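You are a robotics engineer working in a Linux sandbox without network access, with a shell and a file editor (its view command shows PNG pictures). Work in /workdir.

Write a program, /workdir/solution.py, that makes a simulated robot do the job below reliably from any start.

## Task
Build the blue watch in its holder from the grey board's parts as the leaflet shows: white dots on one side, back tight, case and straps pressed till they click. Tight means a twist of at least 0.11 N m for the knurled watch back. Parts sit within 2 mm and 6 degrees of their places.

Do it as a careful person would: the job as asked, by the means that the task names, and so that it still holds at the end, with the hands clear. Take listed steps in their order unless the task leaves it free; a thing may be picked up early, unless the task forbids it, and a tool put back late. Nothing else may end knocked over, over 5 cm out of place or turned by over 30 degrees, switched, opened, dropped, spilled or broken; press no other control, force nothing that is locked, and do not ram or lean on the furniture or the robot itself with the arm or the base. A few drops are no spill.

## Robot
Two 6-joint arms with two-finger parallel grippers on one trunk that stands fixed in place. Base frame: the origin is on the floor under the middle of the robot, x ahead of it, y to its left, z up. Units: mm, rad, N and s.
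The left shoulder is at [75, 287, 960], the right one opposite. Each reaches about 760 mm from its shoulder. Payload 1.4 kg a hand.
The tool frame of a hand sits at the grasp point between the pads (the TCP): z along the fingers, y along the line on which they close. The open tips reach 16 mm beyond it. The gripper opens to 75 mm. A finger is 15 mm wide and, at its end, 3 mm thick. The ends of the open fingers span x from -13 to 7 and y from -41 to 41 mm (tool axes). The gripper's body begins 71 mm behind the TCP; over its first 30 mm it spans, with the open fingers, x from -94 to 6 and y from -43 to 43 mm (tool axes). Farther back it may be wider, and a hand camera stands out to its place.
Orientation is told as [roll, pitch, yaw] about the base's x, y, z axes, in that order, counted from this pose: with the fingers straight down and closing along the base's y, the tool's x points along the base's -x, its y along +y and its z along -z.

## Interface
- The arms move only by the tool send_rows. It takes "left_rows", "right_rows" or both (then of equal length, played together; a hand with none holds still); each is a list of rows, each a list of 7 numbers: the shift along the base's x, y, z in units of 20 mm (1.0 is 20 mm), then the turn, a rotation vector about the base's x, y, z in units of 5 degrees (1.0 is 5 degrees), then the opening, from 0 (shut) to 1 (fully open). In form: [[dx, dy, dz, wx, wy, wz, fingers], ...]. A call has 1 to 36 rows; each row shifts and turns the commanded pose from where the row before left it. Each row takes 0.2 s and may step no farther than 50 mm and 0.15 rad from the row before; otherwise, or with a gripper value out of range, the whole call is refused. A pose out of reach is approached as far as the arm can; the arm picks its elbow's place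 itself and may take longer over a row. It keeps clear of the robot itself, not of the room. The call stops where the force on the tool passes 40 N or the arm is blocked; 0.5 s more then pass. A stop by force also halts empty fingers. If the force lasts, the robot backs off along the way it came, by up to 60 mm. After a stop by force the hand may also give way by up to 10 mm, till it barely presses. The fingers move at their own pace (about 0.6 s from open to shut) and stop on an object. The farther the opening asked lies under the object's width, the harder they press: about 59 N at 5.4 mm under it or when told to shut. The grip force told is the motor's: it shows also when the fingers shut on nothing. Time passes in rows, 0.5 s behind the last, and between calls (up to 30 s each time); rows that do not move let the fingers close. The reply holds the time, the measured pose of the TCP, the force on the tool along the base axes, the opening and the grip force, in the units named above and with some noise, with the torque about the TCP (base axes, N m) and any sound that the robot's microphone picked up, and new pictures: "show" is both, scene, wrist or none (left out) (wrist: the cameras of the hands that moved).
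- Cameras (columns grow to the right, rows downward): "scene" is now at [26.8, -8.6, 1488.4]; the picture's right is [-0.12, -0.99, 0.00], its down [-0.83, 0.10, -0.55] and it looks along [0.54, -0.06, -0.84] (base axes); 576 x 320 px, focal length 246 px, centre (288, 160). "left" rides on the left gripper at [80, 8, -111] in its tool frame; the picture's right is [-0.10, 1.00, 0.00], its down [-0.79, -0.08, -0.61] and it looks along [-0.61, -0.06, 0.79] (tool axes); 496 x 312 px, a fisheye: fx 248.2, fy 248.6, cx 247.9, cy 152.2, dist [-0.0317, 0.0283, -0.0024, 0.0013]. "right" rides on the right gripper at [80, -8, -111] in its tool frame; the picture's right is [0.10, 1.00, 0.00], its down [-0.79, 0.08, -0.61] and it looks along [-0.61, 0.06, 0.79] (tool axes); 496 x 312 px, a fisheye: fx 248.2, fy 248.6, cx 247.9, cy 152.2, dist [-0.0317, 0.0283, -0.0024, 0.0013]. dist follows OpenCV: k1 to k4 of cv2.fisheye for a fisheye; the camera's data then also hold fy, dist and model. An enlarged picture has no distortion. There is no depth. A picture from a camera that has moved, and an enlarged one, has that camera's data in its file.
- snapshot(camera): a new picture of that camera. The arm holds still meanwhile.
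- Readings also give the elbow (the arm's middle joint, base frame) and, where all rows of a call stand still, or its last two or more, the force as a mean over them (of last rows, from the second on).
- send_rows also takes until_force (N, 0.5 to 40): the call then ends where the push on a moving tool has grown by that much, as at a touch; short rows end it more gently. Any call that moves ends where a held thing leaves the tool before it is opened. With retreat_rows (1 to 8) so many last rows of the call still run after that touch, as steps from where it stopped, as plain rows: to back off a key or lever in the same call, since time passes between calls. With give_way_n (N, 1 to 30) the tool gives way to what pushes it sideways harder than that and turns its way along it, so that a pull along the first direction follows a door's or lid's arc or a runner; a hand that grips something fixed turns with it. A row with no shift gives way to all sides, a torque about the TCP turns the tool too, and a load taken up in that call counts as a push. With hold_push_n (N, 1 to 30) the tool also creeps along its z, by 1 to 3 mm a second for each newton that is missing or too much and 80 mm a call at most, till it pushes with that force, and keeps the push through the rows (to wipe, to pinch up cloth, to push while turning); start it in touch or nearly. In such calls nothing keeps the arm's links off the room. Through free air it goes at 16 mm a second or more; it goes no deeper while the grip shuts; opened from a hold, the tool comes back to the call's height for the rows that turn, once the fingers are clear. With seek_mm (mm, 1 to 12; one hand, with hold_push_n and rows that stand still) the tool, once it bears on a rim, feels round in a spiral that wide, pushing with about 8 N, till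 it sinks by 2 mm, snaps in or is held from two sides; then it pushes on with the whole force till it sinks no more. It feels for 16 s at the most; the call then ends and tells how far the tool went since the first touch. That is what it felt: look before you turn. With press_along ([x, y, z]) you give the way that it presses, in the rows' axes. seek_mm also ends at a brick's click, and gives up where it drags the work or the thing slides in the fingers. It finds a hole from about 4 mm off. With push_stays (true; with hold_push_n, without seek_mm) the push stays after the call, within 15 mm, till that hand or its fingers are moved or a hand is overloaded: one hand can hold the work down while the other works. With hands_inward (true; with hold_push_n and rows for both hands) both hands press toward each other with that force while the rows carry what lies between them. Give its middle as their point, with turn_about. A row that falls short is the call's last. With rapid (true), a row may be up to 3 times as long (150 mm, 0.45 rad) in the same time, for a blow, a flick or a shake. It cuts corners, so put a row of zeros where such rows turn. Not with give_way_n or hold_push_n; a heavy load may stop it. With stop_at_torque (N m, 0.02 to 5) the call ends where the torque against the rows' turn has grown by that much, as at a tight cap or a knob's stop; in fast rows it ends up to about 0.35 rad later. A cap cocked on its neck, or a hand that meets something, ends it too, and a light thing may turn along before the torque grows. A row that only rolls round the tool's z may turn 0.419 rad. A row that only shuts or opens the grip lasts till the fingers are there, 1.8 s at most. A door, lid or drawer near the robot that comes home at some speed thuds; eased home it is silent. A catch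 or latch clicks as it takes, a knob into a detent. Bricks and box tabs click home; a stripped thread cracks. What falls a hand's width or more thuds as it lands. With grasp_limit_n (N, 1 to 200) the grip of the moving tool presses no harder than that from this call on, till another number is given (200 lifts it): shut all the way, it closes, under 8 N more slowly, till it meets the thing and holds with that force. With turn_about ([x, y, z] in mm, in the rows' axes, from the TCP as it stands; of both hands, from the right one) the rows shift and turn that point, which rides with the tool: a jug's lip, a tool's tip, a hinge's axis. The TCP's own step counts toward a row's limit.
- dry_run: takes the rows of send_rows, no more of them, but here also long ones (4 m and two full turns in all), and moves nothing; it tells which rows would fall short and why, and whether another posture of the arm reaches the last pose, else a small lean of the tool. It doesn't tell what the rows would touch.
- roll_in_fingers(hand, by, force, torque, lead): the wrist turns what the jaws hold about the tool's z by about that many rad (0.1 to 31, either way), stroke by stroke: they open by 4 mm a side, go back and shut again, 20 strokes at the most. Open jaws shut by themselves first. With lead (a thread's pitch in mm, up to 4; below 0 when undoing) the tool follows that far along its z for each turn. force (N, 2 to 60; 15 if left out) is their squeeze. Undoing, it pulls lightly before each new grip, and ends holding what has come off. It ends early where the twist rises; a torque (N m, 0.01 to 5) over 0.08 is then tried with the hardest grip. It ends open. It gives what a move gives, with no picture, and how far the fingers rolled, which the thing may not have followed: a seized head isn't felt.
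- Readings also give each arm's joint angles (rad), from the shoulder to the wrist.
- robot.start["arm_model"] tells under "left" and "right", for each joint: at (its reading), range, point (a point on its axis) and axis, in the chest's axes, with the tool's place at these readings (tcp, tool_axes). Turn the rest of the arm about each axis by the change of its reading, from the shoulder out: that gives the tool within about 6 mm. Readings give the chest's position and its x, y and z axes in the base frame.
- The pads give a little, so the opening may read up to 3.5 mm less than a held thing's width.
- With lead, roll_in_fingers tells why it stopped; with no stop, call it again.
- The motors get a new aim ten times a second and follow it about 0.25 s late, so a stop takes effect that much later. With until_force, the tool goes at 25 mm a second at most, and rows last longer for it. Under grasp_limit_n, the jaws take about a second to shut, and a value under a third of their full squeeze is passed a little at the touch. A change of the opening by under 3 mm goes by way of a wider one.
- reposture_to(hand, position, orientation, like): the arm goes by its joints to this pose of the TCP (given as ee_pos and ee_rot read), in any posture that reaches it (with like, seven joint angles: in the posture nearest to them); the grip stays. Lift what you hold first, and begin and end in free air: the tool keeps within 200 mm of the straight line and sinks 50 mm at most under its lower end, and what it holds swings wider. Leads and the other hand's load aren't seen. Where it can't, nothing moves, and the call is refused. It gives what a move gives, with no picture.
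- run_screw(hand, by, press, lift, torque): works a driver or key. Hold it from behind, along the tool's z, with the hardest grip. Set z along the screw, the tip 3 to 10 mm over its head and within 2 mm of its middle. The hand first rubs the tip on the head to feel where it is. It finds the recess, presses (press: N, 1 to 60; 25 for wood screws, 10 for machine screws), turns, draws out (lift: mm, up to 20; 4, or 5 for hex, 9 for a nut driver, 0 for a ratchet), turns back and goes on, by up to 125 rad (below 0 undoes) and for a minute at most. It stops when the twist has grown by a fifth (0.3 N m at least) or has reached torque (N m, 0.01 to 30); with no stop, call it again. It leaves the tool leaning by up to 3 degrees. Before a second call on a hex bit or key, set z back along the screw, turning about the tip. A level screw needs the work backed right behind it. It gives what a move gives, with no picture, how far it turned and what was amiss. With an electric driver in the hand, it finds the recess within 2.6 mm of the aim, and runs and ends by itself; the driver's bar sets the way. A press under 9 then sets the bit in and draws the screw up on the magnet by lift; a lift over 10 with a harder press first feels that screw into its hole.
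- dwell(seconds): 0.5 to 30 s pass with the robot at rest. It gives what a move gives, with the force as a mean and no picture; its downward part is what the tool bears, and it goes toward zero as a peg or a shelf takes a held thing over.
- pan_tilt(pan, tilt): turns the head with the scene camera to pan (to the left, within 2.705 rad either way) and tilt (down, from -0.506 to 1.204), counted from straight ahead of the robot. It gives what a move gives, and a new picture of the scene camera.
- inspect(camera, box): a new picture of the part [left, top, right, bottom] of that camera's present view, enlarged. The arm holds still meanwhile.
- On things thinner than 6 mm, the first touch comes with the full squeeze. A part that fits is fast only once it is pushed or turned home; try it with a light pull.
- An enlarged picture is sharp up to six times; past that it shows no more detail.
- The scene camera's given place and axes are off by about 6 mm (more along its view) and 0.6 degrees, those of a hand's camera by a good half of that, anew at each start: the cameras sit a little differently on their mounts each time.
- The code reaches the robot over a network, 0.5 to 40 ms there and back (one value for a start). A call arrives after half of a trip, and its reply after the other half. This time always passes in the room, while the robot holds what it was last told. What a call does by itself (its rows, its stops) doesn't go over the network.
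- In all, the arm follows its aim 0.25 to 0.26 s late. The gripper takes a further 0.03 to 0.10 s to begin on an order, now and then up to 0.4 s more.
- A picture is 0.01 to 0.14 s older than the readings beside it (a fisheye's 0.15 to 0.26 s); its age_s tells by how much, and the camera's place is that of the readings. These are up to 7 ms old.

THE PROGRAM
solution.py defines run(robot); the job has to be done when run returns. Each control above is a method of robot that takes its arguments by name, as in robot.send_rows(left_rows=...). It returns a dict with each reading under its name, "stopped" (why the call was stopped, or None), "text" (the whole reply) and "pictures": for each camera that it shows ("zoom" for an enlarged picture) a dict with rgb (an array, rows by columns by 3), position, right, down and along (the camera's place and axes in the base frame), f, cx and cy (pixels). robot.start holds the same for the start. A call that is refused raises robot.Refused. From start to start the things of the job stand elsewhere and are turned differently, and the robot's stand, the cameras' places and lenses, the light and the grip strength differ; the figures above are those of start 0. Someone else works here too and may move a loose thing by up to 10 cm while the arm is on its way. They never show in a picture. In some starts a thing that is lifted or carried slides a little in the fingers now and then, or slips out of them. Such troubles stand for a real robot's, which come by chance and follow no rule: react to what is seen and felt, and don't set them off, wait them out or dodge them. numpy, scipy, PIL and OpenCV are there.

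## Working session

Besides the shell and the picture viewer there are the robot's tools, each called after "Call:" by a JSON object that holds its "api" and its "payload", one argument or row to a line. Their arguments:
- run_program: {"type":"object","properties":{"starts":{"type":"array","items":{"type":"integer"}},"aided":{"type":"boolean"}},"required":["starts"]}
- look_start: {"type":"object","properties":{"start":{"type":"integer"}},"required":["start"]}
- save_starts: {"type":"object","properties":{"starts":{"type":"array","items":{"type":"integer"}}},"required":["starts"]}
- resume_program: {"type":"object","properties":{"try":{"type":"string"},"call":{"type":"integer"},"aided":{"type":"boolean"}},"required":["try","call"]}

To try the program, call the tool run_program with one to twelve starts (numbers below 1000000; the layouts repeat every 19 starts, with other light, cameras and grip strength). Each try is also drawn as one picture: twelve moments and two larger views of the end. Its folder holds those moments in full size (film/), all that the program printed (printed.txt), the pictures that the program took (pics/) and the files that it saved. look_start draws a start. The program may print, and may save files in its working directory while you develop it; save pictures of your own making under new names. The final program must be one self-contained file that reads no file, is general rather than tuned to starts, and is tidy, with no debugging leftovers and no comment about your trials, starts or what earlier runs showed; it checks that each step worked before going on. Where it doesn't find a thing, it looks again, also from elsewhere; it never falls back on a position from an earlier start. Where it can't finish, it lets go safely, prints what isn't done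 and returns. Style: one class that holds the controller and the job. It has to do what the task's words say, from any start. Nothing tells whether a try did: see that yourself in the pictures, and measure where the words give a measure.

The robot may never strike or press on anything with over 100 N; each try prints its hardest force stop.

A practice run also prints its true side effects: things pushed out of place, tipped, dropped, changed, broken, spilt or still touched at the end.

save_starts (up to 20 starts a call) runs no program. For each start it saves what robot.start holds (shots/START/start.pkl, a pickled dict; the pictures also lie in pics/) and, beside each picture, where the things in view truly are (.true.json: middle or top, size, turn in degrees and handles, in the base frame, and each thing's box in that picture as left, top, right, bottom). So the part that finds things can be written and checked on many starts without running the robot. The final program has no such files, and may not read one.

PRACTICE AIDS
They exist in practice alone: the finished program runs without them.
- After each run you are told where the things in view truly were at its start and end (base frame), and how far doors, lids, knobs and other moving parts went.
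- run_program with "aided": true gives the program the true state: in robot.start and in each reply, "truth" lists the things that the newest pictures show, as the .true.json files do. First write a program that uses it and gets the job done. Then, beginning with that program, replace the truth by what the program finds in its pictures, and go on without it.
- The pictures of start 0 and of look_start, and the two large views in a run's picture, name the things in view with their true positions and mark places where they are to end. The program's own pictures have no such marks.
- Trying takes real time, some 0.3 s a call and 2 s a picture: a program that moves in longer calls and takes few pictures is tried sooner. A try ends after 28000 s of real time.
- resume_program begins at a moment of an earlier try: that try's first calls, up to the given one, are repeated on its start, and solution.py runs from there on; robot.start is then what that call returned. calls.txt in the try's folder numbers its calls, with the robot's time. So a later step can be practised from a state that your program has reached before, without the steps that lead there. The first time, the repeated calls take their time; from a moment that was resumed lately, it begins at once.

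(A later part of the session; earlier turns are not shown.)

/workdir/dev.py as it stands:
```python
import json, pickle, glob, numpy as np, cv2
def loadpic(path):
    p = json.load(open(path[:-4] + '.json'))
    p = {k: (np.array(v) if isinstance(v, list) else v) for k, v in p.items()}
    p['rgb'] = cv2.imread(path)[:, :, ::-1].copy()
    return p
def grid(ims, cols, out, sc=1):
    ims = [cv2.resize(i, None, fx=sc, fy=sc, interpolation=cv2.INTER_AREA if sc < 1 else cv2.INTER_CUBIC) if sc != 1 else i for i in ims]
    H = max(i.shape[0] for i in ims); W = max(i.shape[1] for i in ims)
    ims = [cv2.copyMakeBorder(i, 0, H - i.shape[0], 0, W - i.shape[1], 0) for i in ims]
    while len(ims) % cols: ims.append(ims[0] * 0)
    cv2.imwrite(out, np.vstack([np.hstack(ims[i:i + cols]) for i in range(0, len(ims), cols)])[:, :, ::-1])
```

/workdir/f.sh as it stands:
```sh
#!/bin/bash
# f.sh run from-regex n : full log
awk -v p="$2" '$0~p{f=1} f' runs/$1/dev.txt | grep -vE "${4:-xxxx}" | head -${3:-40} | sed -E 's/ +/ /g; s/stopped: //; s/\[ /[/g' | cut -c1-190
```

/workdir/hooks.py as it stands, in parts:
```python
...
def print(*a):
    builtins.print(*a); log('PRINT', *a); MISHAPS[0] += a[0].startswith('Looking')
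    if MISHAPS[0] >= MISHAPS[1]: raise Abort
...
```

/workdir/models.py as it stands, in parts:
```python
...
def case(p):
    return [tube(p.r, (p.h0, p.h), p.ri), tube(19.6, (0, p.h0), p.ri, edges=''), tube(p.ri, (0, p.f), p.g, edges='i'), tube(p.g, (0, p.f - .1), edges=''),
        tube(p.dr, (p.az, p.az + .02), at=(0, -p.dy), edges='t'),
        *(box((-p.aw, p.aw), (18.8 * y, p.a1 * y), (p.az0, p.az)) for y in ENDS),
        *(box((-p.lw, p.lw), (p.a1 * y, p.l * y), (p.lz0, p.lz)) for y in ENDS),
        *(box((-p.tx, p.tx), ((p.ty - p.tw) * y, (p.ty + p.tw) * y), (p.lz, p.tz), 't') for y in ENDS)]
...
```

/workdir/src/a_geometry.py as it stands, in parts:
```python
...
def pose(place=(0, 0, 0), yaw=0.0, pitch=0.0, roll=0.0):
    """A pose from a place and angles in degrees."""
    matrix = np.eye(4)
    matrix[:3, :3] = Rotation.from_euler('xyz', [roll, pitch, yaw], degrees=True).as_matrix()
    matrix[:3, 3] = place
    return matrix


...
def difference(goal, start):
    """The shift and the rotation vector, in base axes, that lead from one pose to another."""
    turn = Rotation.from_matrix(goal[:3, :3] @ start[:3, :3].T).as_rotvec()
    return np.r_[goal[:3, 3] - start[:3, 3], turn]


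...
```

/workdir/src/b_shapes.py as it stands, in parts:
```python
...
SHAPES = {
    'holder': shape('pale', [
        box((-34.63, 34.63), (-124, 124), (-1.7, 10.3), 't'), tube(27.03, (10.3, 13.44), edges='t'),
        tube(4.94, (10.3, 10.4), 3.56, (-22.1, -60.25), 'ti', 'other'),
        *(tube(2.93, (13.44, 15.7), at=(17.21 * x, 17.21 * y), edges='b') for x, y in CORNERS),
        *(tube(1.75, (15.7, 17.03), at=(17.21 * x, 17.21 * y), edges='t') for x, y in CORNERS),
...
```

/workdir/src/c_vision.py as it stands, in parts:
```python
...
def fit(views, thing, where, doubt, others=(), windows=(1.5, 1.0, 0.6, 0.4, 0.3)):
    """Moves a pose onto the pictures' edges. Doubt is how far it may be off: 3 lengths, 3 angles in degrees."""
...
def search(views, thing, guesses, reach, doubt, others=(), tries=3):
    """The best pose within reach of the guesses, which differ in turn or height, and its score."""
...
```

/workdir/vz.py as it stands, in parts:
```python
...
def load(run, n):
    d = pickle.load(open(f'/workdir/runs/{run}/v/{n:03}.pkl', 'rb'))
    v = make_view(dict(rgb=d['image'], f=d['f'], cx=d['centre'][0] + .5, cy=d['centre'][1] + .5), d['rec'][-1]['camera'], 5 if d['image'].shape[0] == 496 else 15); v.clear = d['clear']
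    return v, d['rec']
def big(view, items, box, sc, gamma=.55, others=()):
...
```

```bash
cd /workdir && ./f.sh 040_start17 '^drop_in holed' 75 'settle|search holder' | cut -c1-170
```

```text
drop_in holed strap @call 659 t=995.4 real 1073
 [89] search holed strap n=1 r=2.5 score 1.98 [417.06 246.43 822.27] rpy[1.3 0.7 179.6] moved [-0.02 0.71 1.12] 0.1s
 [89] search closed case n=1 r=3 score 0.60 [413.49 213.16 797.14] rpy[-0. 0. -0.1] moved [0.32 -3.74 0.03] 0.2s
 seen [3.5 1.19 19.16 -1.26 -0.65 -0.25] case [0.33 -3.74 0. ] rpy[0. 0. 0.]
 [90] search holed strap n=1 r=2.5 score 1.93 [413.45 246.83 810.57] rpy[-0.2 -0.7 179.8] moved [0.01 0.04 0.14] 0.1s
 [90] search closed case n=1 r=3 score 0.69 [413.01 213.67 797.14] rpy[-0. -0. -0.2] moved [-0.16 -3.23 0.03] 0.2s
 seen [0.33 1.1 7.46 0.25 0.69 0.02] case [-0.15 -3.23 0. ] rpy[0. 0. -0.]
 [91] search holed strap n=1 r=2.5 score 1.98 [413.29 246.51 810.44] rpy[-0.4 -0.5 -179.1] moved [-0.01 0.04 -0.07] 0.1s
 [91] search closed case n=1 r=3 score 0.79 [412.93 213.57 797.13] rpy[-0. -0. -0.2] moved [-0.24 -3.33 0.02] 0.2s
 seen [0.27 0.87 7.33 0.36 0.46 1.07] case [-0.23 -3.33 0. ] rpy[0. 0. -0.]
 [92] search holed strap n=1 r=2.5 score 1.95 [413.2 246.25 810.35] rpy[-0.5 -0.1 -179.1] moved [-0. 0.01 0.04] 0.3s
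 [92] search closed case n=1 r=3 score 0.83 [412.9 213.46 797.1 ] rpy[0. -0. 0.1] moved [-0.28 -3.44 -0.01] 0.6s
 seen [0.34 0.72 7.23 0.48 0.12 0.82] case [-0.27 -3.44 0. ] rpy[0. 0. 0.2]
 [93] search holed strap n=1 r=2.5 score 1.95 [413.17 246.34 810.41] rpy[-0.2 -0.2 -179. ] moved [-0. 0.01 -0.01] 0.1s
 [93] search closed case n=1 r=3 score 0.86 [412.81 213.44 797.13] rpy[0. -0. -0.1] moved [-0.36 -3.46 0.01] 0.2s
 seen [0.31 0.83 7.29 0.16 0.22 1.1 ] case [-0.35 -3.46 0. ] rpy[0. 0. 0.1]
 [94] search holed strap n=1 r=2.5 score 1.95 [412.14 246.44 810.46] rpy[-0.1 -0.4 179.3] moved [0.02 0.01 -0.02] 0.4s
 [94] search closed case n=1 r=3 score 0.59 [412.59 213.58 797.1 ] rpy[0. -0. -0.2] moved [-0.58 -3.32 -0.01] 0.7s
 seen [-0.59 0.79 7.35 0.09 0.41 -0.46] case [-0.57 -3.32 0. ] rpy[0. 0. -0.1]
 [95] search holed strap n=1 r=2.5 score 1.96 [412.27 246.16 810.71] rpy[0. 0.1 179.8] moved [-0.02 0.03 -0.08] 0.2s
 [95] search closed case n=1 r=3 score 0.58 [412.44 213.6 797.11] rpy[0. -0. -0.2] moved [-0.73 -3.3 -0. ] 0.2s
 seen [-0.27 0.49 7.6 -0.03 -0.1 0.01] case [-0.72 -3.31 0. ] rpy[0. 0. -0.]
 [96] search holed strap n=1 r=2.5 score 1.99 [412.55 245.52 810.98] rpy[0.2 0.3 179.9] moved [0.02 0.03 -0.01] 0.1s
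 [96] search closed case n=1 r=3 score 0.61 [412.58 213.66 797.11] rpy[0. -0. -0.2] moved [-0.6 -3.24 -0. ] 0.2s
 seen [-0.13 -0.21 7.87 -0.18 -0.27 0.13] case [-0.59 -3.24 0. ] rpy[0. 0. -0.1]
 release [412.55 245.52 810.98] rpy[0.2 0.3 179.9] F 2.0
 moved in release [0.6 -6.9 -1.1 -1.9 0.1 -0.2]
examine holed strap 5 @call 735 t=1074.0 real 1195
 [97] search closed case n=1 r=3 score 1.56 [412.72 216.49 797.13] rpy[-0. -0.1 -0.4] moved [-0.46 -0.41 0.01] 0.1s
 seen case [-0.45 -0.41 0. ] rpy[0. 0. -0.3]
 [98] search closed case n=1 r=3 score 1.46 [413.01 216.26 797.12] rpy[0. 0. -0.3] moved [-0.17 -0.64 0.01] 0.4s
 seen case [-0.17 -0.64 0. ] rpy[0. 0. -0.1]
 [97, 98] search holed strap n=2 r=1.5 score 1.31 [411.5 249.14 804.48] rpy[0.6 0.2 179.9] moved [-1.65 0.81 -0.04] 1.2s
 [97, 98] search holed strap n=27 r=8 score 1.98 [411.45 244.66 807.44] rpy[3.4 0.9 179.1] moved [-1.7 -3.67 -0.68] 9.5s
 RESULT False [-1.7 -3.7 4.3 -3.4 -0.9 -0.7] true (749, [409.0, 285.0, 808.0], -91.0, 3)
 plan left 0.0
take left holed strap @call 749 t=1091.8 real 1220
 plan left 0.0
 [99] search holed strap n=49 r=25 score 2.41 [411.61 248.12 808.82] rpy[0.3 -1. 179.5] moved [0.16 3.46 1.38] 3.7s
 plan left 0.0
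 [100] search holed strap n=9 r=8 score 2.48 [411.26 242.74 807.1 ] rpy[0.8 -1.2 179.2] moved [-0.19 -1.92 -0.34] 1.1s
 held [-2.17 0. 16.59] rpy[180. -0.8 -89.8] w 19.1 54.2 tool [410.67 248.08 860.46] rpy[-1.1 -0.1 -90.6] true (768, [408.0, 285.0, 843.0], -91.0, 3)
drop_in holed strap @call 768 t=1120.9 real 1242
 [101] search holed strap n=1 r=2.5 score 1.98 [413.24 244.57 820.3 ] rpy[1.1 -1. 179.1] moved [0.05 -0.25 0.58] 0.0s
 [101] search closed case n=1 r=3 score 0.69 [413.24 216.13 797.06] rpy[0. 0. -0.1] moved [0.07 -0.77 -0.05] 0.2s
 seen [-0.07 -3.63 17.19 -1.08 1.06 -0.74] case [0.07 -0.77 0. ] rpy[0. 0. 0.]
 [102] search holed strap n=1 r=2.5 score 1.91 [414.04 246.67 810.84] rpy[-0.7 -0.4 -179.9] moved [-0.02 0.11 0. ] 0.3s
 [102] search closed case n=1 r=3 score 0.57 [413.16 214.68 797.03] rpy[0. -0. -0.1] moved [-0.02 -2.22 -0.08] 0.6s
 seen [0.81 -0.08 7.73 0.73 0.44 0.23] case [-0.01 -2.22 0. ] rpy[0. 0. 0.]
 [103] search holed strap n=1 r=2.5 score 1.87 [412.13 248.56 809.55] rpy[-0.3 -0.9 179.4] moved [0.01 0.05 0.16] 0.1s
 [103] search closed case n=1 r=3 score 1.11 [415.55 214.3 797.1 ] rpy[0. -0. -0.2] moved [2.38 -2.59 -0.01] 0.2s
 seen [-3.53 2.18 6.43 0.27 0.86 -0.38] case [2.39 -2.59 0. ] rpy[0. 0. -0.1]
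 [104] search holed strap n=1 r=2.5 score 2.00 [415.55 246.32 810.16] rpy[0.2 -0.1 179.3] moved [0. -0.04 0.09] 0.1s
 [104] search closed case n=1 r=3 score 0.11 [415.71 213.23 797.14] rpy[-0. 0. -0.3] moved [2.54 -3.66 0.02] 0.2s
 seen [-0.34 1.01 7.04 -0.24 0.12 -0.36] case [2.55 -3.66 0. ] rpy[0. 0. -0.2]
 [105] search holed strap n=1 r=2.5 score 2.03 [415.96 244.82 809.94] rpy[0.5 -0. 178.7] moved [-0. 0.04 -0.1 ] 0.1s
 [105] search closed case n=1 r=3 score 1.08 [414.97 214.69 797.09] rpy[0. 0. -0.2] moved [1.79 -2.21 -0.03] 0.2s
 seen [0.9 -1.94 6.83 -0.51 0.01 -1.18] case [1.8 -2.21 0. ] rpy[0. 0. -0.]
 [106] search holed strap n=1 r=2.5 score 2.00 [414.87 246.26 810.62] rpy[0.1 -0.1 -179.7] moved [-0. -0.03 -0.02] 0.2s
 [106] search closed case n=1 r=3 score 1.07 [414.09 214.12 797.11] rpy[0. -0. -0.2] moved [0.92 -2.78 -0. ] 0.4s
 seen [0.66 0.07 7.51 -0.13 0.12 0.53] case [0.93 -2.78 0. ] rpy[0. 0. -0.1]
 [107] search holed strap n=1 r=2.5 score 2.01 [414.1 246.13 810.71] rpy[0.3 -0.7 179.3] moved [0. 0.01 0.06] 0.3s
 [107] search closed case n=1 r=3 score 1.08 [414.65 214.62 797.1 ] rpy[-0. 0. -0.1] moved [1.48 -2.28 -0.02] 0.4s
 seen [-0.62 -0.56 7.59 -0.26 0.73 -0.59] case [1.48 -2.28 0. ] rpy[0. 0. 0.]
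 [108] search holed strap n=1 r=2.5 score 2.01 [414.8 246.67 810.76] rpy[-0.1 -0.6 179. ] moved [-0. 0.01 -0.03] 0.1s
 [108] search closed case n=1 r=3 score 0.10 [415.26 213.22 797.13] rpy[-0. 0. -0.1] moved [2.09 -3.68 0.02] 0.2s
 seen [-0.54 1.38 7.65 0.06 0.64 -0.88] case [2.1 -3.67 0. ] rpy[0. 0. -0.]
 [109] search holed strap n=1 r=2.5 score 2.00 [415.33 245.69 810.59] rpy[0.2 -0.7 179. ] moved [0.01 -0. -0.03] 0.3s
 [109] search closed case n=1 r=3 score 0.48 [413.49 216.51 797.03] rpy[0. -0. -0.2] moved [0.32 -0.39 -0.08] 0.2s
 seen [1.72 -2.89 7.47 -0.19 0.72 -0.8 ] case [0.32 -0.38 0. ] rpy[0. 0. -0.1]
 [110] search holed strap n=1 r=2.5 score 1.93 [414.67 248.87 811.19] rpy[-0.8 -0.8 -180. ] moved [-0.01 -0. -0.17] 0.2s
 [110] search closed case n=1 r=3 score 0.94 [414.78 214.39 797.1 ] rpy[0. -0. -0.2] moved [1.61 -2.51 -0.01] 0.4s
 seen [-0.23 2.41 8.07 0.81 0.76 0.23] case [1.61 -2.51 0. ] rpy[0. 0. -0.1]
 [111] search holed strap n=1 r=2.5 score 1.95 [415.22 247.31 810.28] rpy[-0. -0.7 179. ] moved [0. 0.01 0.12] 0.1s
 [111] search closed case n=1 r=3 score 0.69 [414.03 214.3 797.11] rpy[-0. -0. -0.1] moved [0.86 -2.59 -0.01] 0.1s
```

```bash
cd /workdir && cat mont.py; python3 mont.py /tmp/m.png 3 1 runs/040_start17/v/089.jpg runs/040_start17/v/096.jpg runs/040_start17/v/098.jpg
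```

```text
import sys, cv2, numpy as np
# usage: mont.py out cols scale files...
out, cols, sc = sys.argv[1], int(sys.argv[2]), float(sys.argv[3])
ims = []
for f in sys.argv[4:]:
    im = cv2.imread(f)
    im = cv2.resize(im, None, fx=sc, fy=sc, interpolation=cv2.INTER_CUBIC if sc > 1 else cv2.INTER_AREA)
    cv2.putText(im, f.split('/')[-1][:-4], (3, 12), 0, 0.45, (0, 255, 255), 1)
    ims.append(im)
H = max(i.shape[0] for i in ims); W = max(i.shape[1] for i in ims)
ims = [cv2.copyMakeBorder(i, 0, H - i.shape[0], 0, W - i.shape[1], 0) for i in ims]
while len(ims) % cols: ims.append(ims[0] * 0)
cv2.imwrite(out, np.vstack([np.hstack(ims[i:i + cols]) for i in range(0, len(ims), cols)]))
```

View /tmp/m.png

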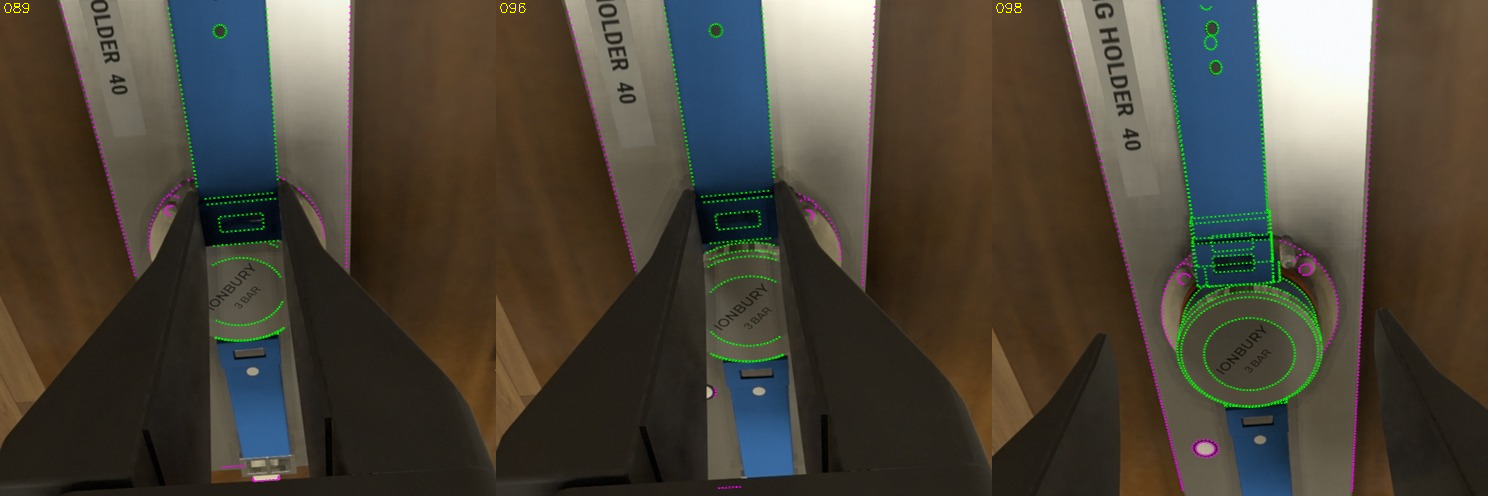

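```bash
cd /workdir && cat j.sh; ./j.sh 040_start17 664 736 | cut -c1-150; grep -h "moved in release" runs/040_start*/dev.txt | sed -E 's/ +/ /g; s/\[ /[/' | awk '{gsub(/[\[\]]/,""); d=sqrt($4*$4+$5*$5); if (d>0.9) print}' | head -40; grep -h "moved in release" runs/040_start*/dev.txt | wc -l
```

```text
#!/bin/bash
# j.sh run a b
awk -v a=$2 -v b=$3 '$1>=a&&$1<=b{printf "%s %s cmd %4.0f %4.0f %4.0f %4.0f %4.0f %4.0f got %4.0f %4.0f %4.0f %4.0f %4.0f %4.0f F %s %s %s pos %s %s %s\n",$1,$2,$3,$4,$5,$6,$7,$8,$9,$10,$11,$12,$13,$14,$15,$16,$17,$18,$19,$20}' runs/$1/joints.txt | sed -E 's/ +/ /g'
664 l cmd -12 37 0 -9 16 17 got -7 33 2 -7 16 7 F 1.4 0.0 2.2 pos 409.9 241.5 821.0
665 l cmd 0 0 0 -4 -11 2 got -2 0 0 0 -2 2 F -0.6 0.9 0.8 pos 409.7 241.2 820.8
666 l cmd 0 0 0 -2 -2 2 got -0 2 0 0 0 3 F -1.8 1.2 0.8 pos 409.7 241.3 820.8
667 l cmd 0 -13 10 -12 -2 0 got 2 -2 0 -2 -2 -1 F -0.2 0.4 0.5 pos 409.9 241.3 820.9
669 l cmd 0 0 0 0 -3 0 got -2 0 0 0 0 1 F -0.2 0.0 0.9 pos 410.0 241.0 820.7
670 l cmd 0 0 0 0 -2 2 got -0 0 0 0 0 6 F -0.7 1.3 0.9 pos 410.0 240.9 820.7
671 l cmd 0 0 0 0 -2 4 got -0 0 0 0 0 0 F 0.9 0.1 0.2 pos 410.0 240.9 820.7
672 l cmd 0 0 0 0 -2 2 got -0 0 0 0 0 0 F -0.6 -0.1 1.2 pos 410.0 240.9 820.7
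673 l cmd 0 0 0 0 -2 2 got 2 0 0 -1 -2 5 F -0.6 0.1 1.2 pos 410.0 240.8 820.7
674 l cmd 0 0 0 0 -2 5 got -0 0 0 0 0 5 F -0.7 0.8 1.3 pos 409.9 240.8 820.7
675 l cmd 0 0 0 0 -2 4 got -2 0 0 -2 0 4 F 0.5 0.0 1.8 pos 409.6 240.4 820.9
677 l cmd 0 0 0 0 -2 0 got -0 0 0 0 0 0 F 0.1 0.1 1.3 pos 409.6 240.3 820.8
678 l cmd 0 0 0 0 -2 0 got -0 0 1 0 0 0 F 1.2 0.3 2.4 pos 409.6 240.3 820.8
679 l cmd 0 0 0 0 -2 0 got -0 0 0 0 0 0 F 0.8 1.3 1.5 pos 409.6 240.3 820.8
680 l cmd 0 0 0 0 -2 0 got -0 0 0 0 0 0 F 0.5 0.5 1.5 pos 409.5 240.2 820.8
681 l cmd 0 0 0 0 -2 0 got -0 0 0 0 0 0 F 0.5 -0.2 1.9 pos 409.6 240.3 820.9
682 l cmd 0 0 0 0 -2 0 got -0 0 0 0 0 0 F 1.0 1.3 2.1 pos 409.5 240.3 820.9
683 l cmd 0 0 0 0 -2 0 got -0 -2 4 -4 0 0 F 1.3 0.5 3.1 pos 409.5 240.1 820.8
684 l cmd 0 0 0 0 -2 0 got -0 0 0 0 0 0 F 1.8 0.9 2.5 pos 409.4 240.1 820.8
685 l cmd 0 0 0 0 -2 -5 got -0 0 -2 0 0 1 F -0.4 1.4 1.7 pos 409.3 240.0 820.8
686 l cmd 0 0 0 0 -2 -2 got -0 0 0 0 0 0 F -0.1 1.8 2.2 pos 409.3 240.0 820.8
687 l cmd 0 0 0 0 -2 -2 got -0 0 0 0 -1 -3 F -0.1 1.3 1.7 pos 409.4 240.0 820.8
688 l cmd 0 0 0 0 -2 0 got -0 0 0 0 0 0 F -0.6 2.0 1.6 pos 409.4 240.0 820.8
690 l cmd 0 0 0 0 -2 0 got -0 0 0 0 0 0 F -0.3 1.3 1.2 pos 409.4 240.0 820.8
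691 l cmd 0 0 0 0 -2 0 got -0 0 0 0 0 0 F -0.9 0.9 0.9 pos 409.4 240.0 820.8
692 l cmd 0 0 0 0 -2 0 got -0 0 0 0 0 0 F 0.8 0.7 0.8 pos 409.4 239.9 820.9
693 l cmd 0 0 0 0 -2 0 got -0 0 0 0 0 0 F 0.7 1.6 1.5 pos 409.4 239.9 820.9
694 l cmd 0 0 0 0 -2 0 got 2 0 0 0 -4 0 F 0.7 1.2 1.7 pos 409.5 240.1 820.8
695 l cmd 0 0 0 0 -2 7 got -0 -2 2 0 0 0 F 1.3 0.9 1.6 pos 409.4 239.9 820.8
696 l cmd 0 0 0 0 -2 0 got -0 0 0 0 0 0 F 1.0 1.6 1.3 pos 409.4 239.9 820.9
697 l cmd 0 0 0 0 -2 0 got -0 0 0 0 0 0 F 1.4 1.3 1.7 pos 409.4 239.9 820.8
698 l cmd 0 0 0 0 -2 0 got -0 0 0 0 0 0 F 1.1 1.7 2.1 pos 409.4 239.9 820.8
699 l cmd 0 0 0 0 -2 0 got -0 0 0 0 -2 0 F 1.2 0.6 2.0 pos 409.4 240.0 820.9
700 l cmd 0 0 0 0 -2 0 got -0 0 0 0 0 0 F 1.9 1.6 1.3 pos 409.4 240.0 820.9
701 l cmd 0 0 0 0 -2 0 got -0 0 0 0 0 0 F 1.4 0.9 1.7 pos 409.4 239.8 820.6
703 l cmd 0 0 0 0 -2 0 got -0 0 0 0 0 0 F 1.6 1.5 1.7 pos 409.4 239.8 820.6
704 l cmd 0 0 0 0 -2 0 got 2 0 0 -1 -1 2 F 1.6 1.3 1.9 pos 409.4 239.7 820.6
705 l cmd 0 0 0 3 -3 -23 got -0 -1 2 1 -2 -18 F -0.1 1.1 1.7 pos 409.5 240.1 820.6
706 l cmd 0 0 0 0 -3 0 got -0 0 0 0 0 0 F 1.7 1.7 1.5 pos 409.5 239.9 820.5
707 l cmd 0 0 0 0 -2 0 got -0 0 0 2 -2 -2 F -0.4 1.2 2.6 pos 409.2 239.9 820.6
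708 l cmd 0 0 0 0 -2 -4 got -0 0 0 0 0 0 F -0.3 1.0 2.3 pos 409.2 239.9 820.6
709 l cmd 0 0 0 0 -2 -2 got -0 0 0 0 0 0 F -0.1 0.6 1.9 pos 409.2 239.9 820.6
710 l cmd 0 0 0 0 -2 -2 got -0 0 0 0 0 0 F -1.2 1.2 1.3 pos 409.2 239.7 820.6
711 l cmd 0 0 0 0 -2 -2 got 2 0 0 0 -2 -1 F 0.5 0.4 2.7 pos 409.2 239.9 820.5
712 l cmd 0 0 0 0 -2 -2 got -0 0 0 0 0 0 F 0.6 0.7 2.3 pos 409.2 239.9 820.5
713 l cmd 0 0 0 0 -2 -2 got -0 0 0 4 -1 -7 F 0.2 0.9 2.0 pos 408.7 239.9 820.9
714 l cmd 0 0 0 0 -2 -16 got -2 0 0 1 0 -7 F 0.1 1.1 2.9 pos 408.6 239.7 820.9
716 l cmd 0 -4 0 0 -2 -2 got -0 0 0 0 0 -2 F -0.5 1.5 1.6 pos 408.6 239.6 820.9
717 l cmd 0 -2 0 0 -2 -2 got -0 0 0 0 0 0 F 0.0 1.7 2.5 pos 408.6 239.6 820.9
718 l cmd 0 -2 0 0 -2 -2 got 2 0 0 2 -2 -2 F -0.6 1.6 1.9 pos 408.5 239.6 821.0
719 l cmd 0 -2 0 0 -2 -3 got -0 0 -2 0 -2 -5 F 0.9 1.4 1.2 pos 408.5 239.4 821.2
720 l cmd 0 0 0 -3 0 21 got -0 -2 2 -2 0 2 F 2.0 1.3 1.4 pos 408.5 239.4 821.2
721 l cmd 0 0 0 -3 0 13 got -0 0 0 -1 0 10 F 3.1 0.8 3.0 pos 408.8 239.6 820.9
722 l cmd 0 -2 0 0 -2 0 got -0 0 0 0 0 0 F 1.1 1.3 1.8 pos 408.8 239.5 821.0
723 l cmd 0 0 0 0 -2 -15 got -0 0 0 0 0 0 F 0.8 2.0 1.5 pos 408.8 239.4 821.0
724 l cmd 0 0 0 -2 0 18 got -0 0 1 -4 0 7 F 1.8 1.2 1.9 pos 409.0 239.5 821.1
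725 l cmd 0 0 0 0 -2 -11 got -0 -2 0 0 0 -1 F 1.8 2.4 2.1 pos 409.0 239.4 821.1
727 l cmd 0 0 0 0 -2 -5 got -0 0 0 0 -2 0 F 1.0 1.3 1.5 pos 408.9 239.4 821.1
728 l cmd 0 0 0 0 -2 -7 got -0 0 0 0 0 -4 F 2.0 1.2 1.4 pos 408.8 239.4 821.1
729 l cmd 0 0 0 -4 0 17 got -0 0 0 0 0 2 F 0.8 1.3 1.1 pos 408.9 239.4 821.0
730 l cmd 0 0 0 0 -2 -15 got 1 0 0 2 -1 -5 F 1.2 0.6 3.3 pos 408.9 239.6 821.0
731 l cmd 0 -2 0 0 -2 0 got -0 0 0 0 0 0 F 0.6 0.9 1.7 pos 408.9 239.5 821.1
732 l cmd 0 0 0 0 -2 -8 got -0 0 0 0 -2 -2 F -0.5 2.1 2.6 pos 408.8 239.5 821.1
733 l cmd 0 0 0 -2 0 22 got -0 -3 4 -7 0 9 F 0.1 2.4 2.0 pos 409.4 238.7 821.3
736 l cmd -0 -56 -62 118 -0 0 got -0 -46 -49 98 -25 -2 F -0.2 -0.8 -0.4 pos 407.7 228.3 846.8
 moved in release -1.2 0.8 -2.7 0. 0. -0. 
 moved in release -1. 0. -0.1 0.3 0.2 0.2
 moved in release 1.6 -1.9 0.9 -0.7 -0.4 0.2
 moved in release 1. -0.7 0.6 -0.1 -0.1 0. 
 moved in release 0.6 -1.2 0.3 -0.1 -0.1 -0.1
 moved in release 0.3 0.9 0.5 0.2 -0.1 0. 
 moved in release -1.5 -0.6 1. -0.1 -0.1 -0.1
 moved in release -0.9 0.2 -1.9 0. 0. -0. 
 moved in release 1.7 1. 0.9 -0. -0.6 0. 
 moved in release 1.5 -1.1 -0.2 -0.2 -0.3 -0. 
 moved in release 2.3 0.7 0.4 0. -0.6 0.1
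 moved in release 1.4 -0. -0.2 -0.1 -0.3 -0.1
 moved in release -1.7 1.3 0.4 -0.1 -0.1 0.1
 moved in release 0.6 1.2 0.9 0.2 -0.1 0.2
 moved in release 1.8 0.3 0.5 0.2 -0.5 -0.2
 moved in release 0.8 -0.5 -0.2 -0.1 -0.2 -0. 
 moved in release 0.9 -0.1 0.2 0.1 -0. -0. 
 moved in release -2.6 0.9 0.2 0.2 0.4 0.2
 moved in release 1.2 0.6 0.1 0. -0.2 0.3
 moved in release -2.5 -0.3 0.4 -0.3 0.6 0. 
 moved in release -2.4 -0.6 0.1 -0.2 0.4 0. 
 moved in release -3.3 -0. 1.1 -0.1 0.9 0.1
 moved in release 0. 1.3 -1. 0. -0.1 0. 
 moved in release -1.8 2. 2.2 0.4 0.6 0.3
 moved in release -1. -0.6 -0.9 0. 0. -0. 
 moved in release 0.3 0.9 0.2 0.2 -0.1 0. 
 moved in release 1.8 1.2 0.2 0.2 -0.7 -0.5
 moved in release 3.8 1.5 0.4 0.4 -0.8 -0.1
 moved in release 0.6 -6.9 -1.1 -1.9 0.1 -0.2
 moved in release -1.6 0.4 -0.2 -0.1 0.4 0.2
 moved in release 1.1 0.8 -0.5 0.3 -0.2 -0. 
 moved in release -1.6 -0.1 0.1 -0.1 0.3 0. 
 moved in release 1. -0.1 -0.6 -0.2 -0.2 -0. 
 moved in release 1.1 -0.4 0.6 -0.3 -0.3 -0.3
 moved in release -0.7 -0.8 -0.6 -0.1 -0.1 0. 
 moved in release -0.4 -2.7 0.7 -0.5 0.2 0.1
 moved in release -0.6 1.7 -3.3 0.4 0.4 0.2
 moved in release 2.5 -3.1 0.6 -0.4 -0.5 -0.1
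 moved in release 1.1 1.8 0.3 0.5 -0.4 0.1
 moved in release 1. -0.3 -0.2 0.1 -0.3 -0.1
157
```

```bash
cd /workdir && cat > t29.py <<'E'
import re,glob,sys
for part in ('buckle','holed'):
  print('==',part)
  for d in sorted(glob.glob(sys.argv[1])):
    L=open(d+'/dev.txt').read().split('\n')
    for i,l in enumerate(L):
        if l.startswith('drop_in '+part):
            prev=[m for m in L[:i] if 'search closed case' in m or ('search case' in m and 'n=1 ' in m)][-1]
            f=lambda m:(re.search(r'score (\S+)',m).group(1), re.search(r'moved \[\s*(\S+)\s+(\S+)',m).groups())
            out=[]; ex=[]; hs=[]
            state=0
            for m in L[i+1:]:
                if m.startswith('examine'): state=1
                if 'search closed case' in m: (ex if state else out).append(f(m))
                if 'search holder' in m and not state: hs.append(re.search(r'score (\S+)',m).group(1))
                if m.startswith(('  RESULT','PRINT','mount')): break
            s=lambda v:' '.join(f'{a}:{float(x):.1f},{float(y):.1f}' for a,(x,y) in v)
            print(d[14:],'| before',s([f(prev)]),'| held',s(out[1:][-3:]),'| after',s(ex),'|',hs[-1:])
            break
E
python3 t29.py 'runs/040_start*'; for s in 7 16; do grep -B12 -m1 "PRINT Looking" runs/040_start$s/dev.txt | cut -c1-170; done
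```

```text
== buckle
11 | before 1.39:-0.4,-0.3 | held 1.37:-0.9,-0.8 1.37:-1.0,-0.7 1.38:-0.9,-0.8 | after 1.45:-0.3,-0.1 1.46:-0.6,-0.7 | ['1.73']
12 | before 1.58:-0.2,-0.5 | held 1.47:-0.1,-0.5 1.51:-0.0,-0.0 | after 1.56:-0.2,-0.0 1.44:-0.1,-0.3 | ['2.18']
13 | before 1.41:0.1,-0.7 | held 1.38:-0.1,-1.1 1.33:-0.7,-1.3 1.35:-0.7,-1.3 | after 1.59:0.1,-0.7 1.42:0.2,-0.8 | ['1.72']
16 | before 1.47:0.1,-0.4 | held 1.49:0.2,-0.2 1.48:0.1,-0.2 1.47:0.1,-0.2 | after 1.47:0.1,-0.1 1.53:0.1,-0.7 | ['2.07']
17 | before 1.47:-0.3,-0.4 | held 1.26:-1.1,-1.2 1.27:-0.2,-1.9 1.30:-0.3,-1.8 | after 1.56:-0.1,-0.6 1.48:0.1,-0.8 | ['1.67']
18 | before 1.44:-0.0,-0.7 | held 1.33:-1.0,-1.4 1.34:-1.1,-1.5 1.33:-1.1,-1.7 | after 1.46:-0.2,-1.1 1.53:0.1,-1.1 | ['1.71']
3 | before 1.54:0.0,-0.7 | held 1.44:-0.6,-1.7 1.43:-0.7,-1.9 | after 1.61:-0.3,-0.9 1.51:0.0,-0.9 | ['1.63']
6 | before 1.49:-0.1,0.2 | held 1.41:0.1,-0.1 1.37:0.2,-0.1 | after 1.50:-0.1,0.0 1.46:-0.2,-0.4 | ['1.81']
7 | before 1.67:-0.1,-0.5 | held 1.50:-0.3,-1.6 1.54:-0.7,-0.8 1.54:-0.6,-0.8 | after 1.59:0.1,-0.1 1.57:0.3,-0.4 | ['1.42']
9 | before 1.52:-0.3,0.9 | held 1.60:0.0,0.8 1.52:-0.0,0.8 1.53:-0.0,0.8 | after 1.56:-0.2,0.9 1.50:-0.1,0.6 | ['2.06']
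== holed
11 | before 1.33:-0.3,-0.8 | held 0.58:0.0,-1.1 0.60:-0.0,-1.0 | after 1.58:0.1,0.0 1.56:0.3,-1.0 | ['1.83']
12 | before 1.65:-0.0,-0.1 | held 0.73:-0.2,0.6 0.67:-0.2,0.5 0.72:-0.2,0.5 | after 1.53:0.2,-1.1 1.44:0.2,-0.9 | ['1.90']
13 | before 1.32:0.3,-1.5 | held 0.48:0.1,-1.4 0.55:-0.5,-0.5 0.53:-0.5,1.1 | after 1.60:-0.4,-0.4 1.57:-0.6,-1.1 | ['1.96']
17 | before 1.29:0.1,-1.6 | held 0.59:-0.6,-3.3 0.58:-0.7,-3.3 0.61:-0.6,-3.2 | after 1.56:-0.5,-0.4 1.46:-0.2,-0.6 | ['1.70']
18 | before 1.48:0.2,-1.2 | held 0.57:0.9,-3.0 0.55:1.2,-3.1 0.56:1.2,-3.1 | after 1.51:0.0,-0.8 1.53:0.3,-2.0 | ['1.86']
3 | before 1.63:-0.1,-1.1 | held 0.73:-0.2,0.2 0.69:-0.2,0.1 | after 1.67:-0.3,0.0 1.62:-0.1,-0.2 | ['1.87']
6 | before 1.28:0.3,-1.0 | held 0.62:-0.2,-1.8 | after 1.55:-0.1,-0.1 1.47:0.1,-0.4 | ['1.95']
7 | before 1.70:0.6,-0.4 | held 0.62:0.1,-2.0 0.57:-0.0,-1.4 0.49:-0.1,0.8 | after 1.68:-0.1,0.0 1.56:0.1,-0.1 | ['1.57']
9 | before 1.52:-0.0,0.6 | held 1.57:0.3,-1.0 0.52:0.2,-1.1 | after 1.59:-0.1,0.9 1.49:0.1,0.7 | ['1.90']
   [112] search holed strap n=1 r=2.5 score 2.31 [388.36 -24.8  811.86] rpy[   0.    -1.8 -180. ] moved [-0.12  0.54  0.87] 0.1s
  release [394.57 -19.94 783.8 ] rpy[  -1.6    1.  -179.6] F 3.0
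  moved in release [ 1.9  1.4  0.2 -0.1 -0.5  0.2]
   [113] search holed strap n=1 r=15 score 1.85 [396.27 -20.25 779.98] rpy[   0.     0.  -179.9] moved [ 1.7  -0.31 -0.02] 0.1s
  plan left 0.7
take left holed strap @call 986 t=1463.0 real 1508
  plan left 0.7
   [114] search holed strap n=49 r=25 score 2.59 [395.38 -20.89 781.67] rpy[   0.5    0.2 -179.9] moved [-0.89 -0.64  1.69] 3.2s
  plan left 0.7
   [115] search holed strap n=9 r=8 score 2.61 [397.86 -19.76 779.69] rpy[   0.3   -0.4 -179.8] moved [ 1.59  0.49 -0.3 ] 0.7s
  settle True in 2: miss [-0.81  0.8   0.35  0.09  0.38  0.07] F -0.3
  settle False in 8: miss [-1.    2.6  -1.48  0.56  0.97  0.12] F 6.1
PRINT Looking again, since the left hand missed the holed strap.
   [107] search holed strap n=1 r=2.5 score 2.40 [344.55  15.04 810.93] rpy[  -0.7   -1.4 -179.6] moved [-0.27 -0.02  0.91] 0.2s
  release [344.54  15.76 786.01] rpy[   0.3   -0.5 -179.7] F 0.1
  moved in release [ 3.8  1.5  0.4  0.4 -0.8 -0.1]
   [108] search holed strap n=1 r=15 score 2.07 [344.64  16.95 780.07] rpy[  -0.1    0.  -179.3] moved [0.1  1.19 0.07] 0.1s
  plan left 0.0
take left holed strap @call 851 t=1366.0 real 1406
  plan left 0.0
   [109] search holed strap n=49 r=25 score 2.58 [344.9   17.31 781.49] rpy[  -0.1    0.1 -179.3] moved [0.26 0.36 1.42] 5.3s
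  plan left 0.0
   [110] search holed strap n=9 r=8 score 2.57 [344.77  16.33 779.45] rpy[  -0.4    0.2 -179.3] moved [ 0.13 -0.62 -0.62] 1.4s
  settle True in 1: miss [ 0.52  0.56 -1.34 -0.87  0.27  0.1 ] F -0.6
  settle False in 6: miss [-1.1   1.24 -2.3   0.18  1.41 -0.02] F 6.6
PRINT Looking again, since the left hand missed the holed strap.
```

```bash
cd /workdir && cat vz.py devv.py t27.py
```

```text
"""usage: vz.py run n [x0 y0 x1 y1 scale] : raw (gamma) and overlay side by side"""
from devv import *
def load(run, n):
    d = pickle.load(open(f'/workdir/runs/{run}/v/{n:03}.pkl', 'rb'))
    v = make_view(dict(rgb=d['image'], f=d['f'], cx=d['centre'][0] + .5, cy=d['centre'][1] + .5), d['rec'][-1]['camera'], 5 if d['image'].shape[0] == 496 else 15); v.clear = d['clear']
    return v, d['rec']
def big(view, items, box, sc, gamma=.55, others=()):
    x0, y0, x1, y1 = box
    im = np.clip(255 * (view.image / 255.)**gamma, 0, 255).astype('u1')[y0:y1, x0:x1]
    im = cv2.resize(im, None, fx=sc, fy=sc, interpolation=cv2.INTER_CUBIC)
    for k, (thing, where) in enumerate(items):
        e = thing.edges[unhidden(view, thing, where, thing.edges[:, :3], [o for j, o in enumerate(items) if j != k] + list(others))]
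        uv = project(view, apply(inv(view.camera) @ where, e[:, :3]))
        for u in uv[in_picture(view, uv)]: cv2.circle(im, tuple(np.round(((u - (x0, y0) + .5) * sc - .5) * 16).astype(int)), 10, [(0, 255, 0), (255, 0, 255), (0, 255, 255), (255, 255, 0)][k % 4], -1, cv2.LINE_AA, 4)
    return im
if __name__ == '__main__':
    run, n = sys.argv[1], int(sys.argv[2]); a = sys.argv[3:]
    v, rec = load(run, n)
    box = [int(x) for x in a[:4]] if a else [0, 0, v.image.shape[1], v.image.shape[0]]; sc = float(a[4]) if a else 1.4
    last = {r['name']: (SHAPES[r['name']], v.camera @ inv(r['camera']) @ r['where']) for r in rec}
    cv2.imwrite('/tmp/m.png', np.hstack([big(v, [], box, sc), big(v, list(last.values()), box, sc)])[:, :, ::-1])
"""dev helpers for the real program's vision"""
import os; os.environ['OMP_NUM_THREADS'] = '1'; os.environ['OPENBLAS_NUM_THREADS'] = '1'
import pickle, json, glob, time, sys
exec(''.join(open(f'/workdir/src/{n}.py').read() for n in ('a_geometry', 'b_shapes', 'c_vision')))
from dev import grid
np.set_printoptions(suppress=True, linewidth=200, precision=2)
def overlay(view, items, im=None, others=(), col=(0, 255, 0), gamma=.8):
    if im is None: im = np.clip(255 * (view.image / 255.)**gamma, 0, 255).astype('u1')
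    for thing, where in items:
        e = thing.edges[unhidden(view, thing, where, thing.edges[:, :3], others)]
        uv = project(view, apply(inv(view.camera) @ where, e[:, :3]))
        for u in uv[in_picture(view, uv)]: cv2.circle(im, tuple(np.round(u * 16).astype(int)), 6, col, -1, cv2.LINE_AA, 4)
    return im
TN = {'holder': 'watch holder', 'board': 'watch kit board', 'leaflet': 'watch leaflet', 'bezel': 'orange bezel', 'case': 'blue watch case', 'display': 'round display board',
      'ring': 'yellow retaining ring', 'back': 'knurled watch back', 'buckle strap': 'buckle strap', 'holed strap': 'holed strap'}
from vz import *
import re
for d in sorted(glob.glob('runs/03[5-8]_start*')):
    L = open(d + '/dev.txt').read().split('\n'); k = 0
    for i, l in enumerate(L):
        m = re.match(r'\s+\[(\d+), (\d+)\] search display n=27', l)
        if not m: continue
        k += 1
        if k > 2: break
        V = [load(d[5:], int(n)) for n in m.groups()]; views = [v for v, _ in V]; rec = [r for r in V[1][1] if r['name'] == 'display']
        seat = rec[0]['guesses'][0]; others = [(SHAPES[n], w) for n, w in rec[0]['others']]; thing = SHAPES['display']; yaws = spread(24, 8); t = time.time()
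        seated, score = search(views, thing, [seat @ pose((0, 0, 0), yaw) for yaw in yaws], 1.5, (1, 1, 1, 1, 1, 2), others, 1)
        g = [seat @ pose((0, 0, z), yaw, pitch, roll) for z in (2, 5, 8) for yaw in yaws for pitch in spread(8, 8) for roll in spread(8, 8)]
        w2, s2 = search(views, thing, g, 8, (2, 2, 2, 4, 4, 4), others)
        f = lambda w: (difference(w, seat) * [1, 1, 1, 57, 57, 57]).round(1)
        print(d[5:], f(seated), round(score, 2), f(w2), round(s2, 2), f'{time.time() - t:.0f}s', L[i + 1].split('true')[-1][-22:])
```

```bash
cd /workdir && cat > t30.py <<'E'
from vz import *
import re
def moved(solids, shift):
    return [SimpleNamespace(**{**vars(s), 'low': s.low + shift, 'high': s.high + shift, 'at': getattr(s, 'at', 0) + shift[:2]}) for s in solids]
def joined(base, items):
    return SimpleNamespace(**{**vars(base), 'solids': base.solids + [s for t, sh in items for s in moved(t.solids, sh)],
                              'edges': np.vstack([base.edges] + [t.edges + np.r_[sh, 0, 0, 0] for t, sh in items])})
ims=[]
for d in sorted(glob.glob('runs/040_start*')):
    L = open(d + '/dev.txt').read().split('\n')
    for part in sys.argv[1:]:
      for i, l in enumerate(L):
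        if l.startswith('drop_in '+part):
            ns=[]; ex=[]; state=0
            for m in L[i+1:]:
                if m.startswith('examine'): state=1
                k=re.match(r'\s+\[(\d+)\] search closed case.*moved \[\s*(\S+)\s+(\S+)',m)
                if k: (ex if state else ns).append([float(x) for x in k.groups()])
                if m.startswith(('  RESULT','PRINT','mount')): break
            sh=np.r_[np.mean(ex,0)[1:],0]
            items=[(SHAPES['closed case'], sh+(0,0,15.15))]+([(SHAPES['buckle strap'], sh+(0,-32.07,21.15))] if part=='holed' else [])
            comp=joined(SHAPES['holder'],items)
            out=[]
            for n,_,_ in ns[:4]+ex:
                v,rec=load(d[5:],int(n)); H=[r for r in rec if r['name']=='holder'][0]
                hw=v.camera@inv(H['camera'])@H['where']
                oth=[(SHAPES[r['name']],r['where']) for r in rec if r['name']==part+' strap'][:1]
                w=fit([v],comp,hw,(5,5,5,1,1,1),oth)
                dd=difference(w@pose((0,32,22)),hw@pose((0,32,22)))
                out.append(f'{dd[0]:.1f},{dd[1]:.1f},{dd[2]:.1f}')
                if n==ns[1][0]: ims.append(big(v,[(comp,w)],[110,130,390,496],1.3,others=oth))
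            print(d[14:],part,sh[:2].round(1),' | '.join(out))
            break
cv2.imwrite('/tmp/m.png',np.vstack([np.hstack(ims[:4]),np.hstack(ims[4:8])])[:,:,::-1])
E
python3 t30.py holed
```

```text
11 holed [ 0.2 -0.5] -0.2,-0.2,0.1 | -0.2,-0.5,0.1 | -0.2,-0.2,0.2 | 0.4,0.1,-0.7 | 0.4,0.7,1.9
12 holed [ 0.2 -1. ] -0.4,2.0,0.3 | -0.4,2.0,0.2 | -0.4,1.8,0.1 | -0.4,1.9,0.1 | -0.5,0.1,0.8 | -0.2,0.3,0.2
13 holed [-0.5 -0.8] 0.1,-1.7,0.1 | 0.1,-2.6,-0.1 | 0.1,-2.4,-0.1 | 0.2,-2.6,-0.2 | -0.1,0.4,0.2 | -0.1,-0.3,0.1
17 holed [-0.3 -0.5] 0.2,0.5,-0.0 | 0.2,-0.7,-0.7 | 0.5,-0.9,-0.8 | 0.4,-0.9,-0.5 | 0.2,-0.1,-0.5 | 0.1,-0.1,0.0
18 holed [ 0.2 -1.4] -0.1,-1.4,-0.2 | -0.2,0.5,-0.1 | -0.2,1.6,0.1 | 0.1,-0.1,-0.1 | 0.2,0.4,-0.4 | 0.3,0.6,2.0
3 holed [-0.2 -0.1] -0.1,-0.4,-0.1 | -0.0,0.2,-0.1 | -0.0,0.2,-0.1 | 0.1,0.0,-0.1 | 0.1,-0.1,0.1
6 holed [ 0.  -0.2] -0.3,-0.8,0.3 | -0.3,-1.4,0.3 | 0.3,-0.1,-0.4 | 0.0,-0.0,0.1
7 holed [ 0. -0.] -0.0,0.0,0.2 | 0.1,-1.9,-0.2 | 0.2,-2.3,-0.4 | 0.4,-2.9,-0.6 | 0.1,0.0,-0.1 | 0.1,-0.1,-0.0
9 holed [0.  0.8] 0.0,-1.2,0.4 | 0.0,-2.7,-0.9 | 0.1,-2.7,-0.9 | 0.2,-0.1,-0.4 | 0.1,-0.1,0.0
```

View /tmp/m.png

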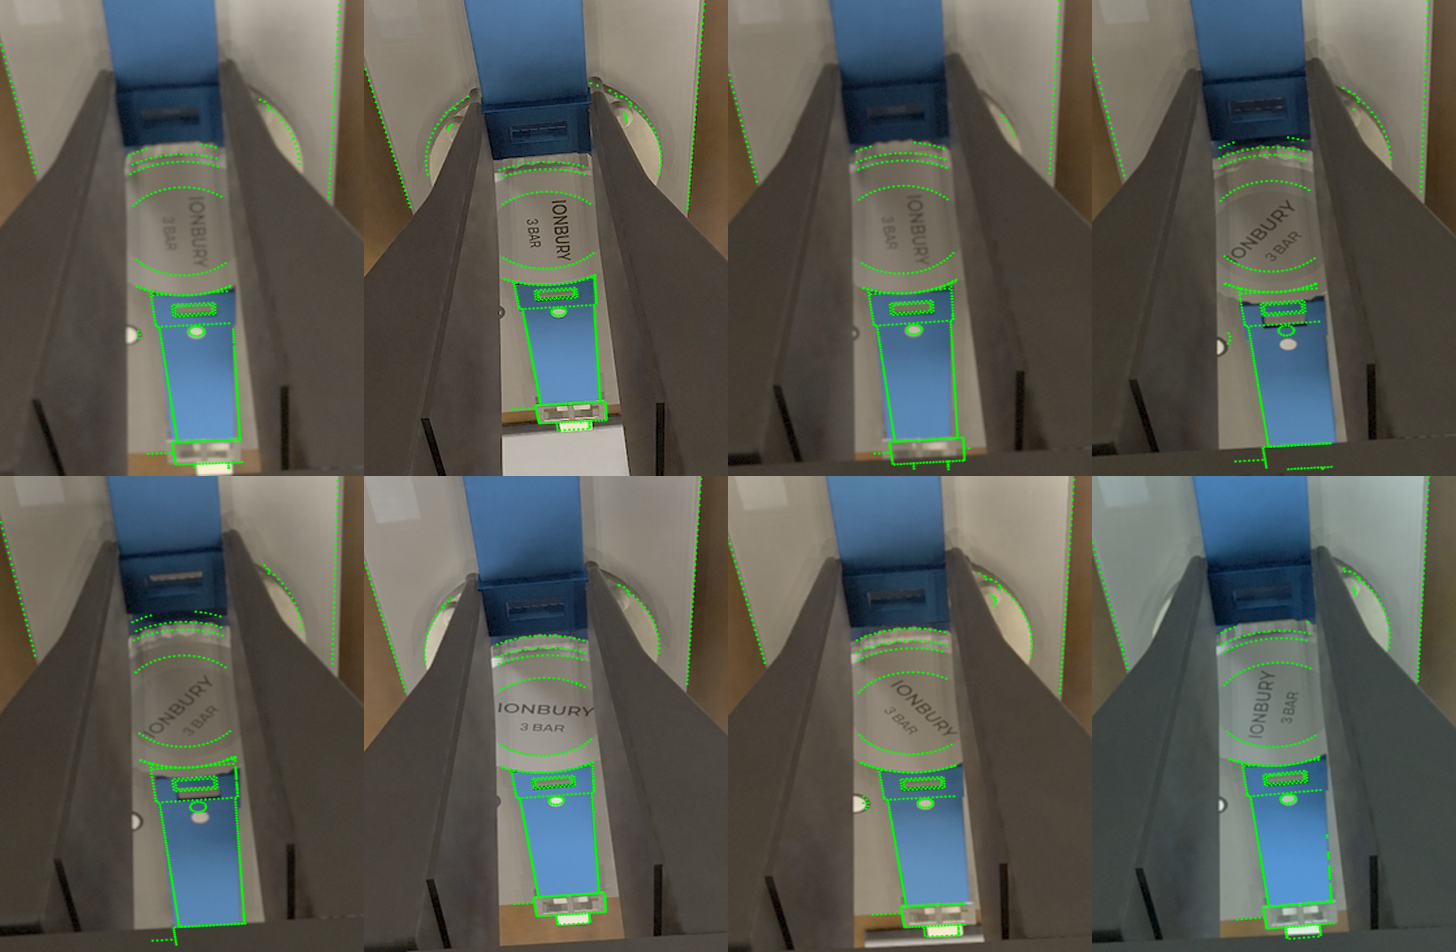

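```bash
cd /workdir && sed -i 's/w=fit(\[v\],comp,hw,(5,5,5,1,1,1),oth)/w,sc=search([v],comp,[pose((0,0,z))@hw for z in (-3,0,3)],8,(5,5,5,1,1,1),oth,3)/; s/{dd\[2\]:.1f}/{dd[2]:.1f} ({sc:.2f})/' t30.py && python3 t30.py holed
```

```text
11 holed [ 0.2 -0.5] 0.3,1.6,2.2 (1.89) | 0.3,1.1,2.0 (1.65) | 0.2,1.5,2.2 (1.63) | 0.4,0.1,-0.7 (1.69) | 0.4,0.7,1.9 (2.05)
12 holed [ 0.2 -1. ] -0.4,2.0,0.3 (1.75) | -0.4,2.0,0.2 (1.77) | -0.4,1.8,0.1 (1.78) | -0.4,1.9,0.1 (1.78) | -0.5,0.2,0.8 (1.67) | -0.2,0.3,0.2 (1.99)
13 holed [-0.5 -0.8] 0.1,-1.7,0.1 (1.60) | 0.1,-2.7,-0.1 (1.56) | 0.5,1.2,2.2 (1.60) | 0.5,1.1,2.1 (1.62) | -0.1,0.4,0.2 (1.71) | -0.1,-0.3,0.1 (2.06)
17 holed [-0.3 -0.5] -0.1,-1.6,1.7 (1.69) | 0.1,-2.5,0.2 (1.64) | 0.7,-1.4,1.7 (1.62) | 0.8,-1.2,1.9 (1.62) | 0.2,-0.1,-0.5 (1.75) | 0.1,-0.1,0.0 (2.05)
18 holed [ 0.2 -1.4] -0.2,-1.3,-0.1 (1.87) | 0.0,-2.4,0.0 (1.58) | -0.3,1.7,0.2 (1.64) | -0.4,-2.1,-2.4 (1.61) | 0.2,0.4,-0.4 (1.69) | 0.3,0.6,2.0 (1.99)
3 holed [-0.2 -0.1] -0.1,-0.4,-0.1 (1.73) | -0.0,0.2,-0.1 (1.81) | -0.0,0.2,-0.1 (1.79) | 0.1,0.0,-0.2 (1.76) | 0.1,-0.1,0.1 (2.10)
6 holed [ 0.  -0.2] -0.3,-0.8,0.3 (1.98) | -0.3,-1.4,0.3 (1.77) | 0.3,-0.1,-0.5 (1.71) | 0.0,-0.0,0.1 (2.10)
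7 holed [ 0. -0.] 0.0,0.0,0.2 (1.51) | 0.1,-2.0,-0.2 (1.50) | 0.2,-2.3,-0.4 (1.56) | 0.4,-2.9,-0.6 (1.50) | 0.1,-0.0,-0.1 (1.67) | 0.1,-0.1,-0.0 (1.81)
9 holed [0.  0.8] 0.0,-1.2,0.4 (1.78) | 0.1,-2.6,-0.8 (1.76) | -0.3,-3.9,-2.4 (1.73) | 0.3,-0.1,-0.4 (1.75) | 0.1,-0.1,0.0 (2.05)
```

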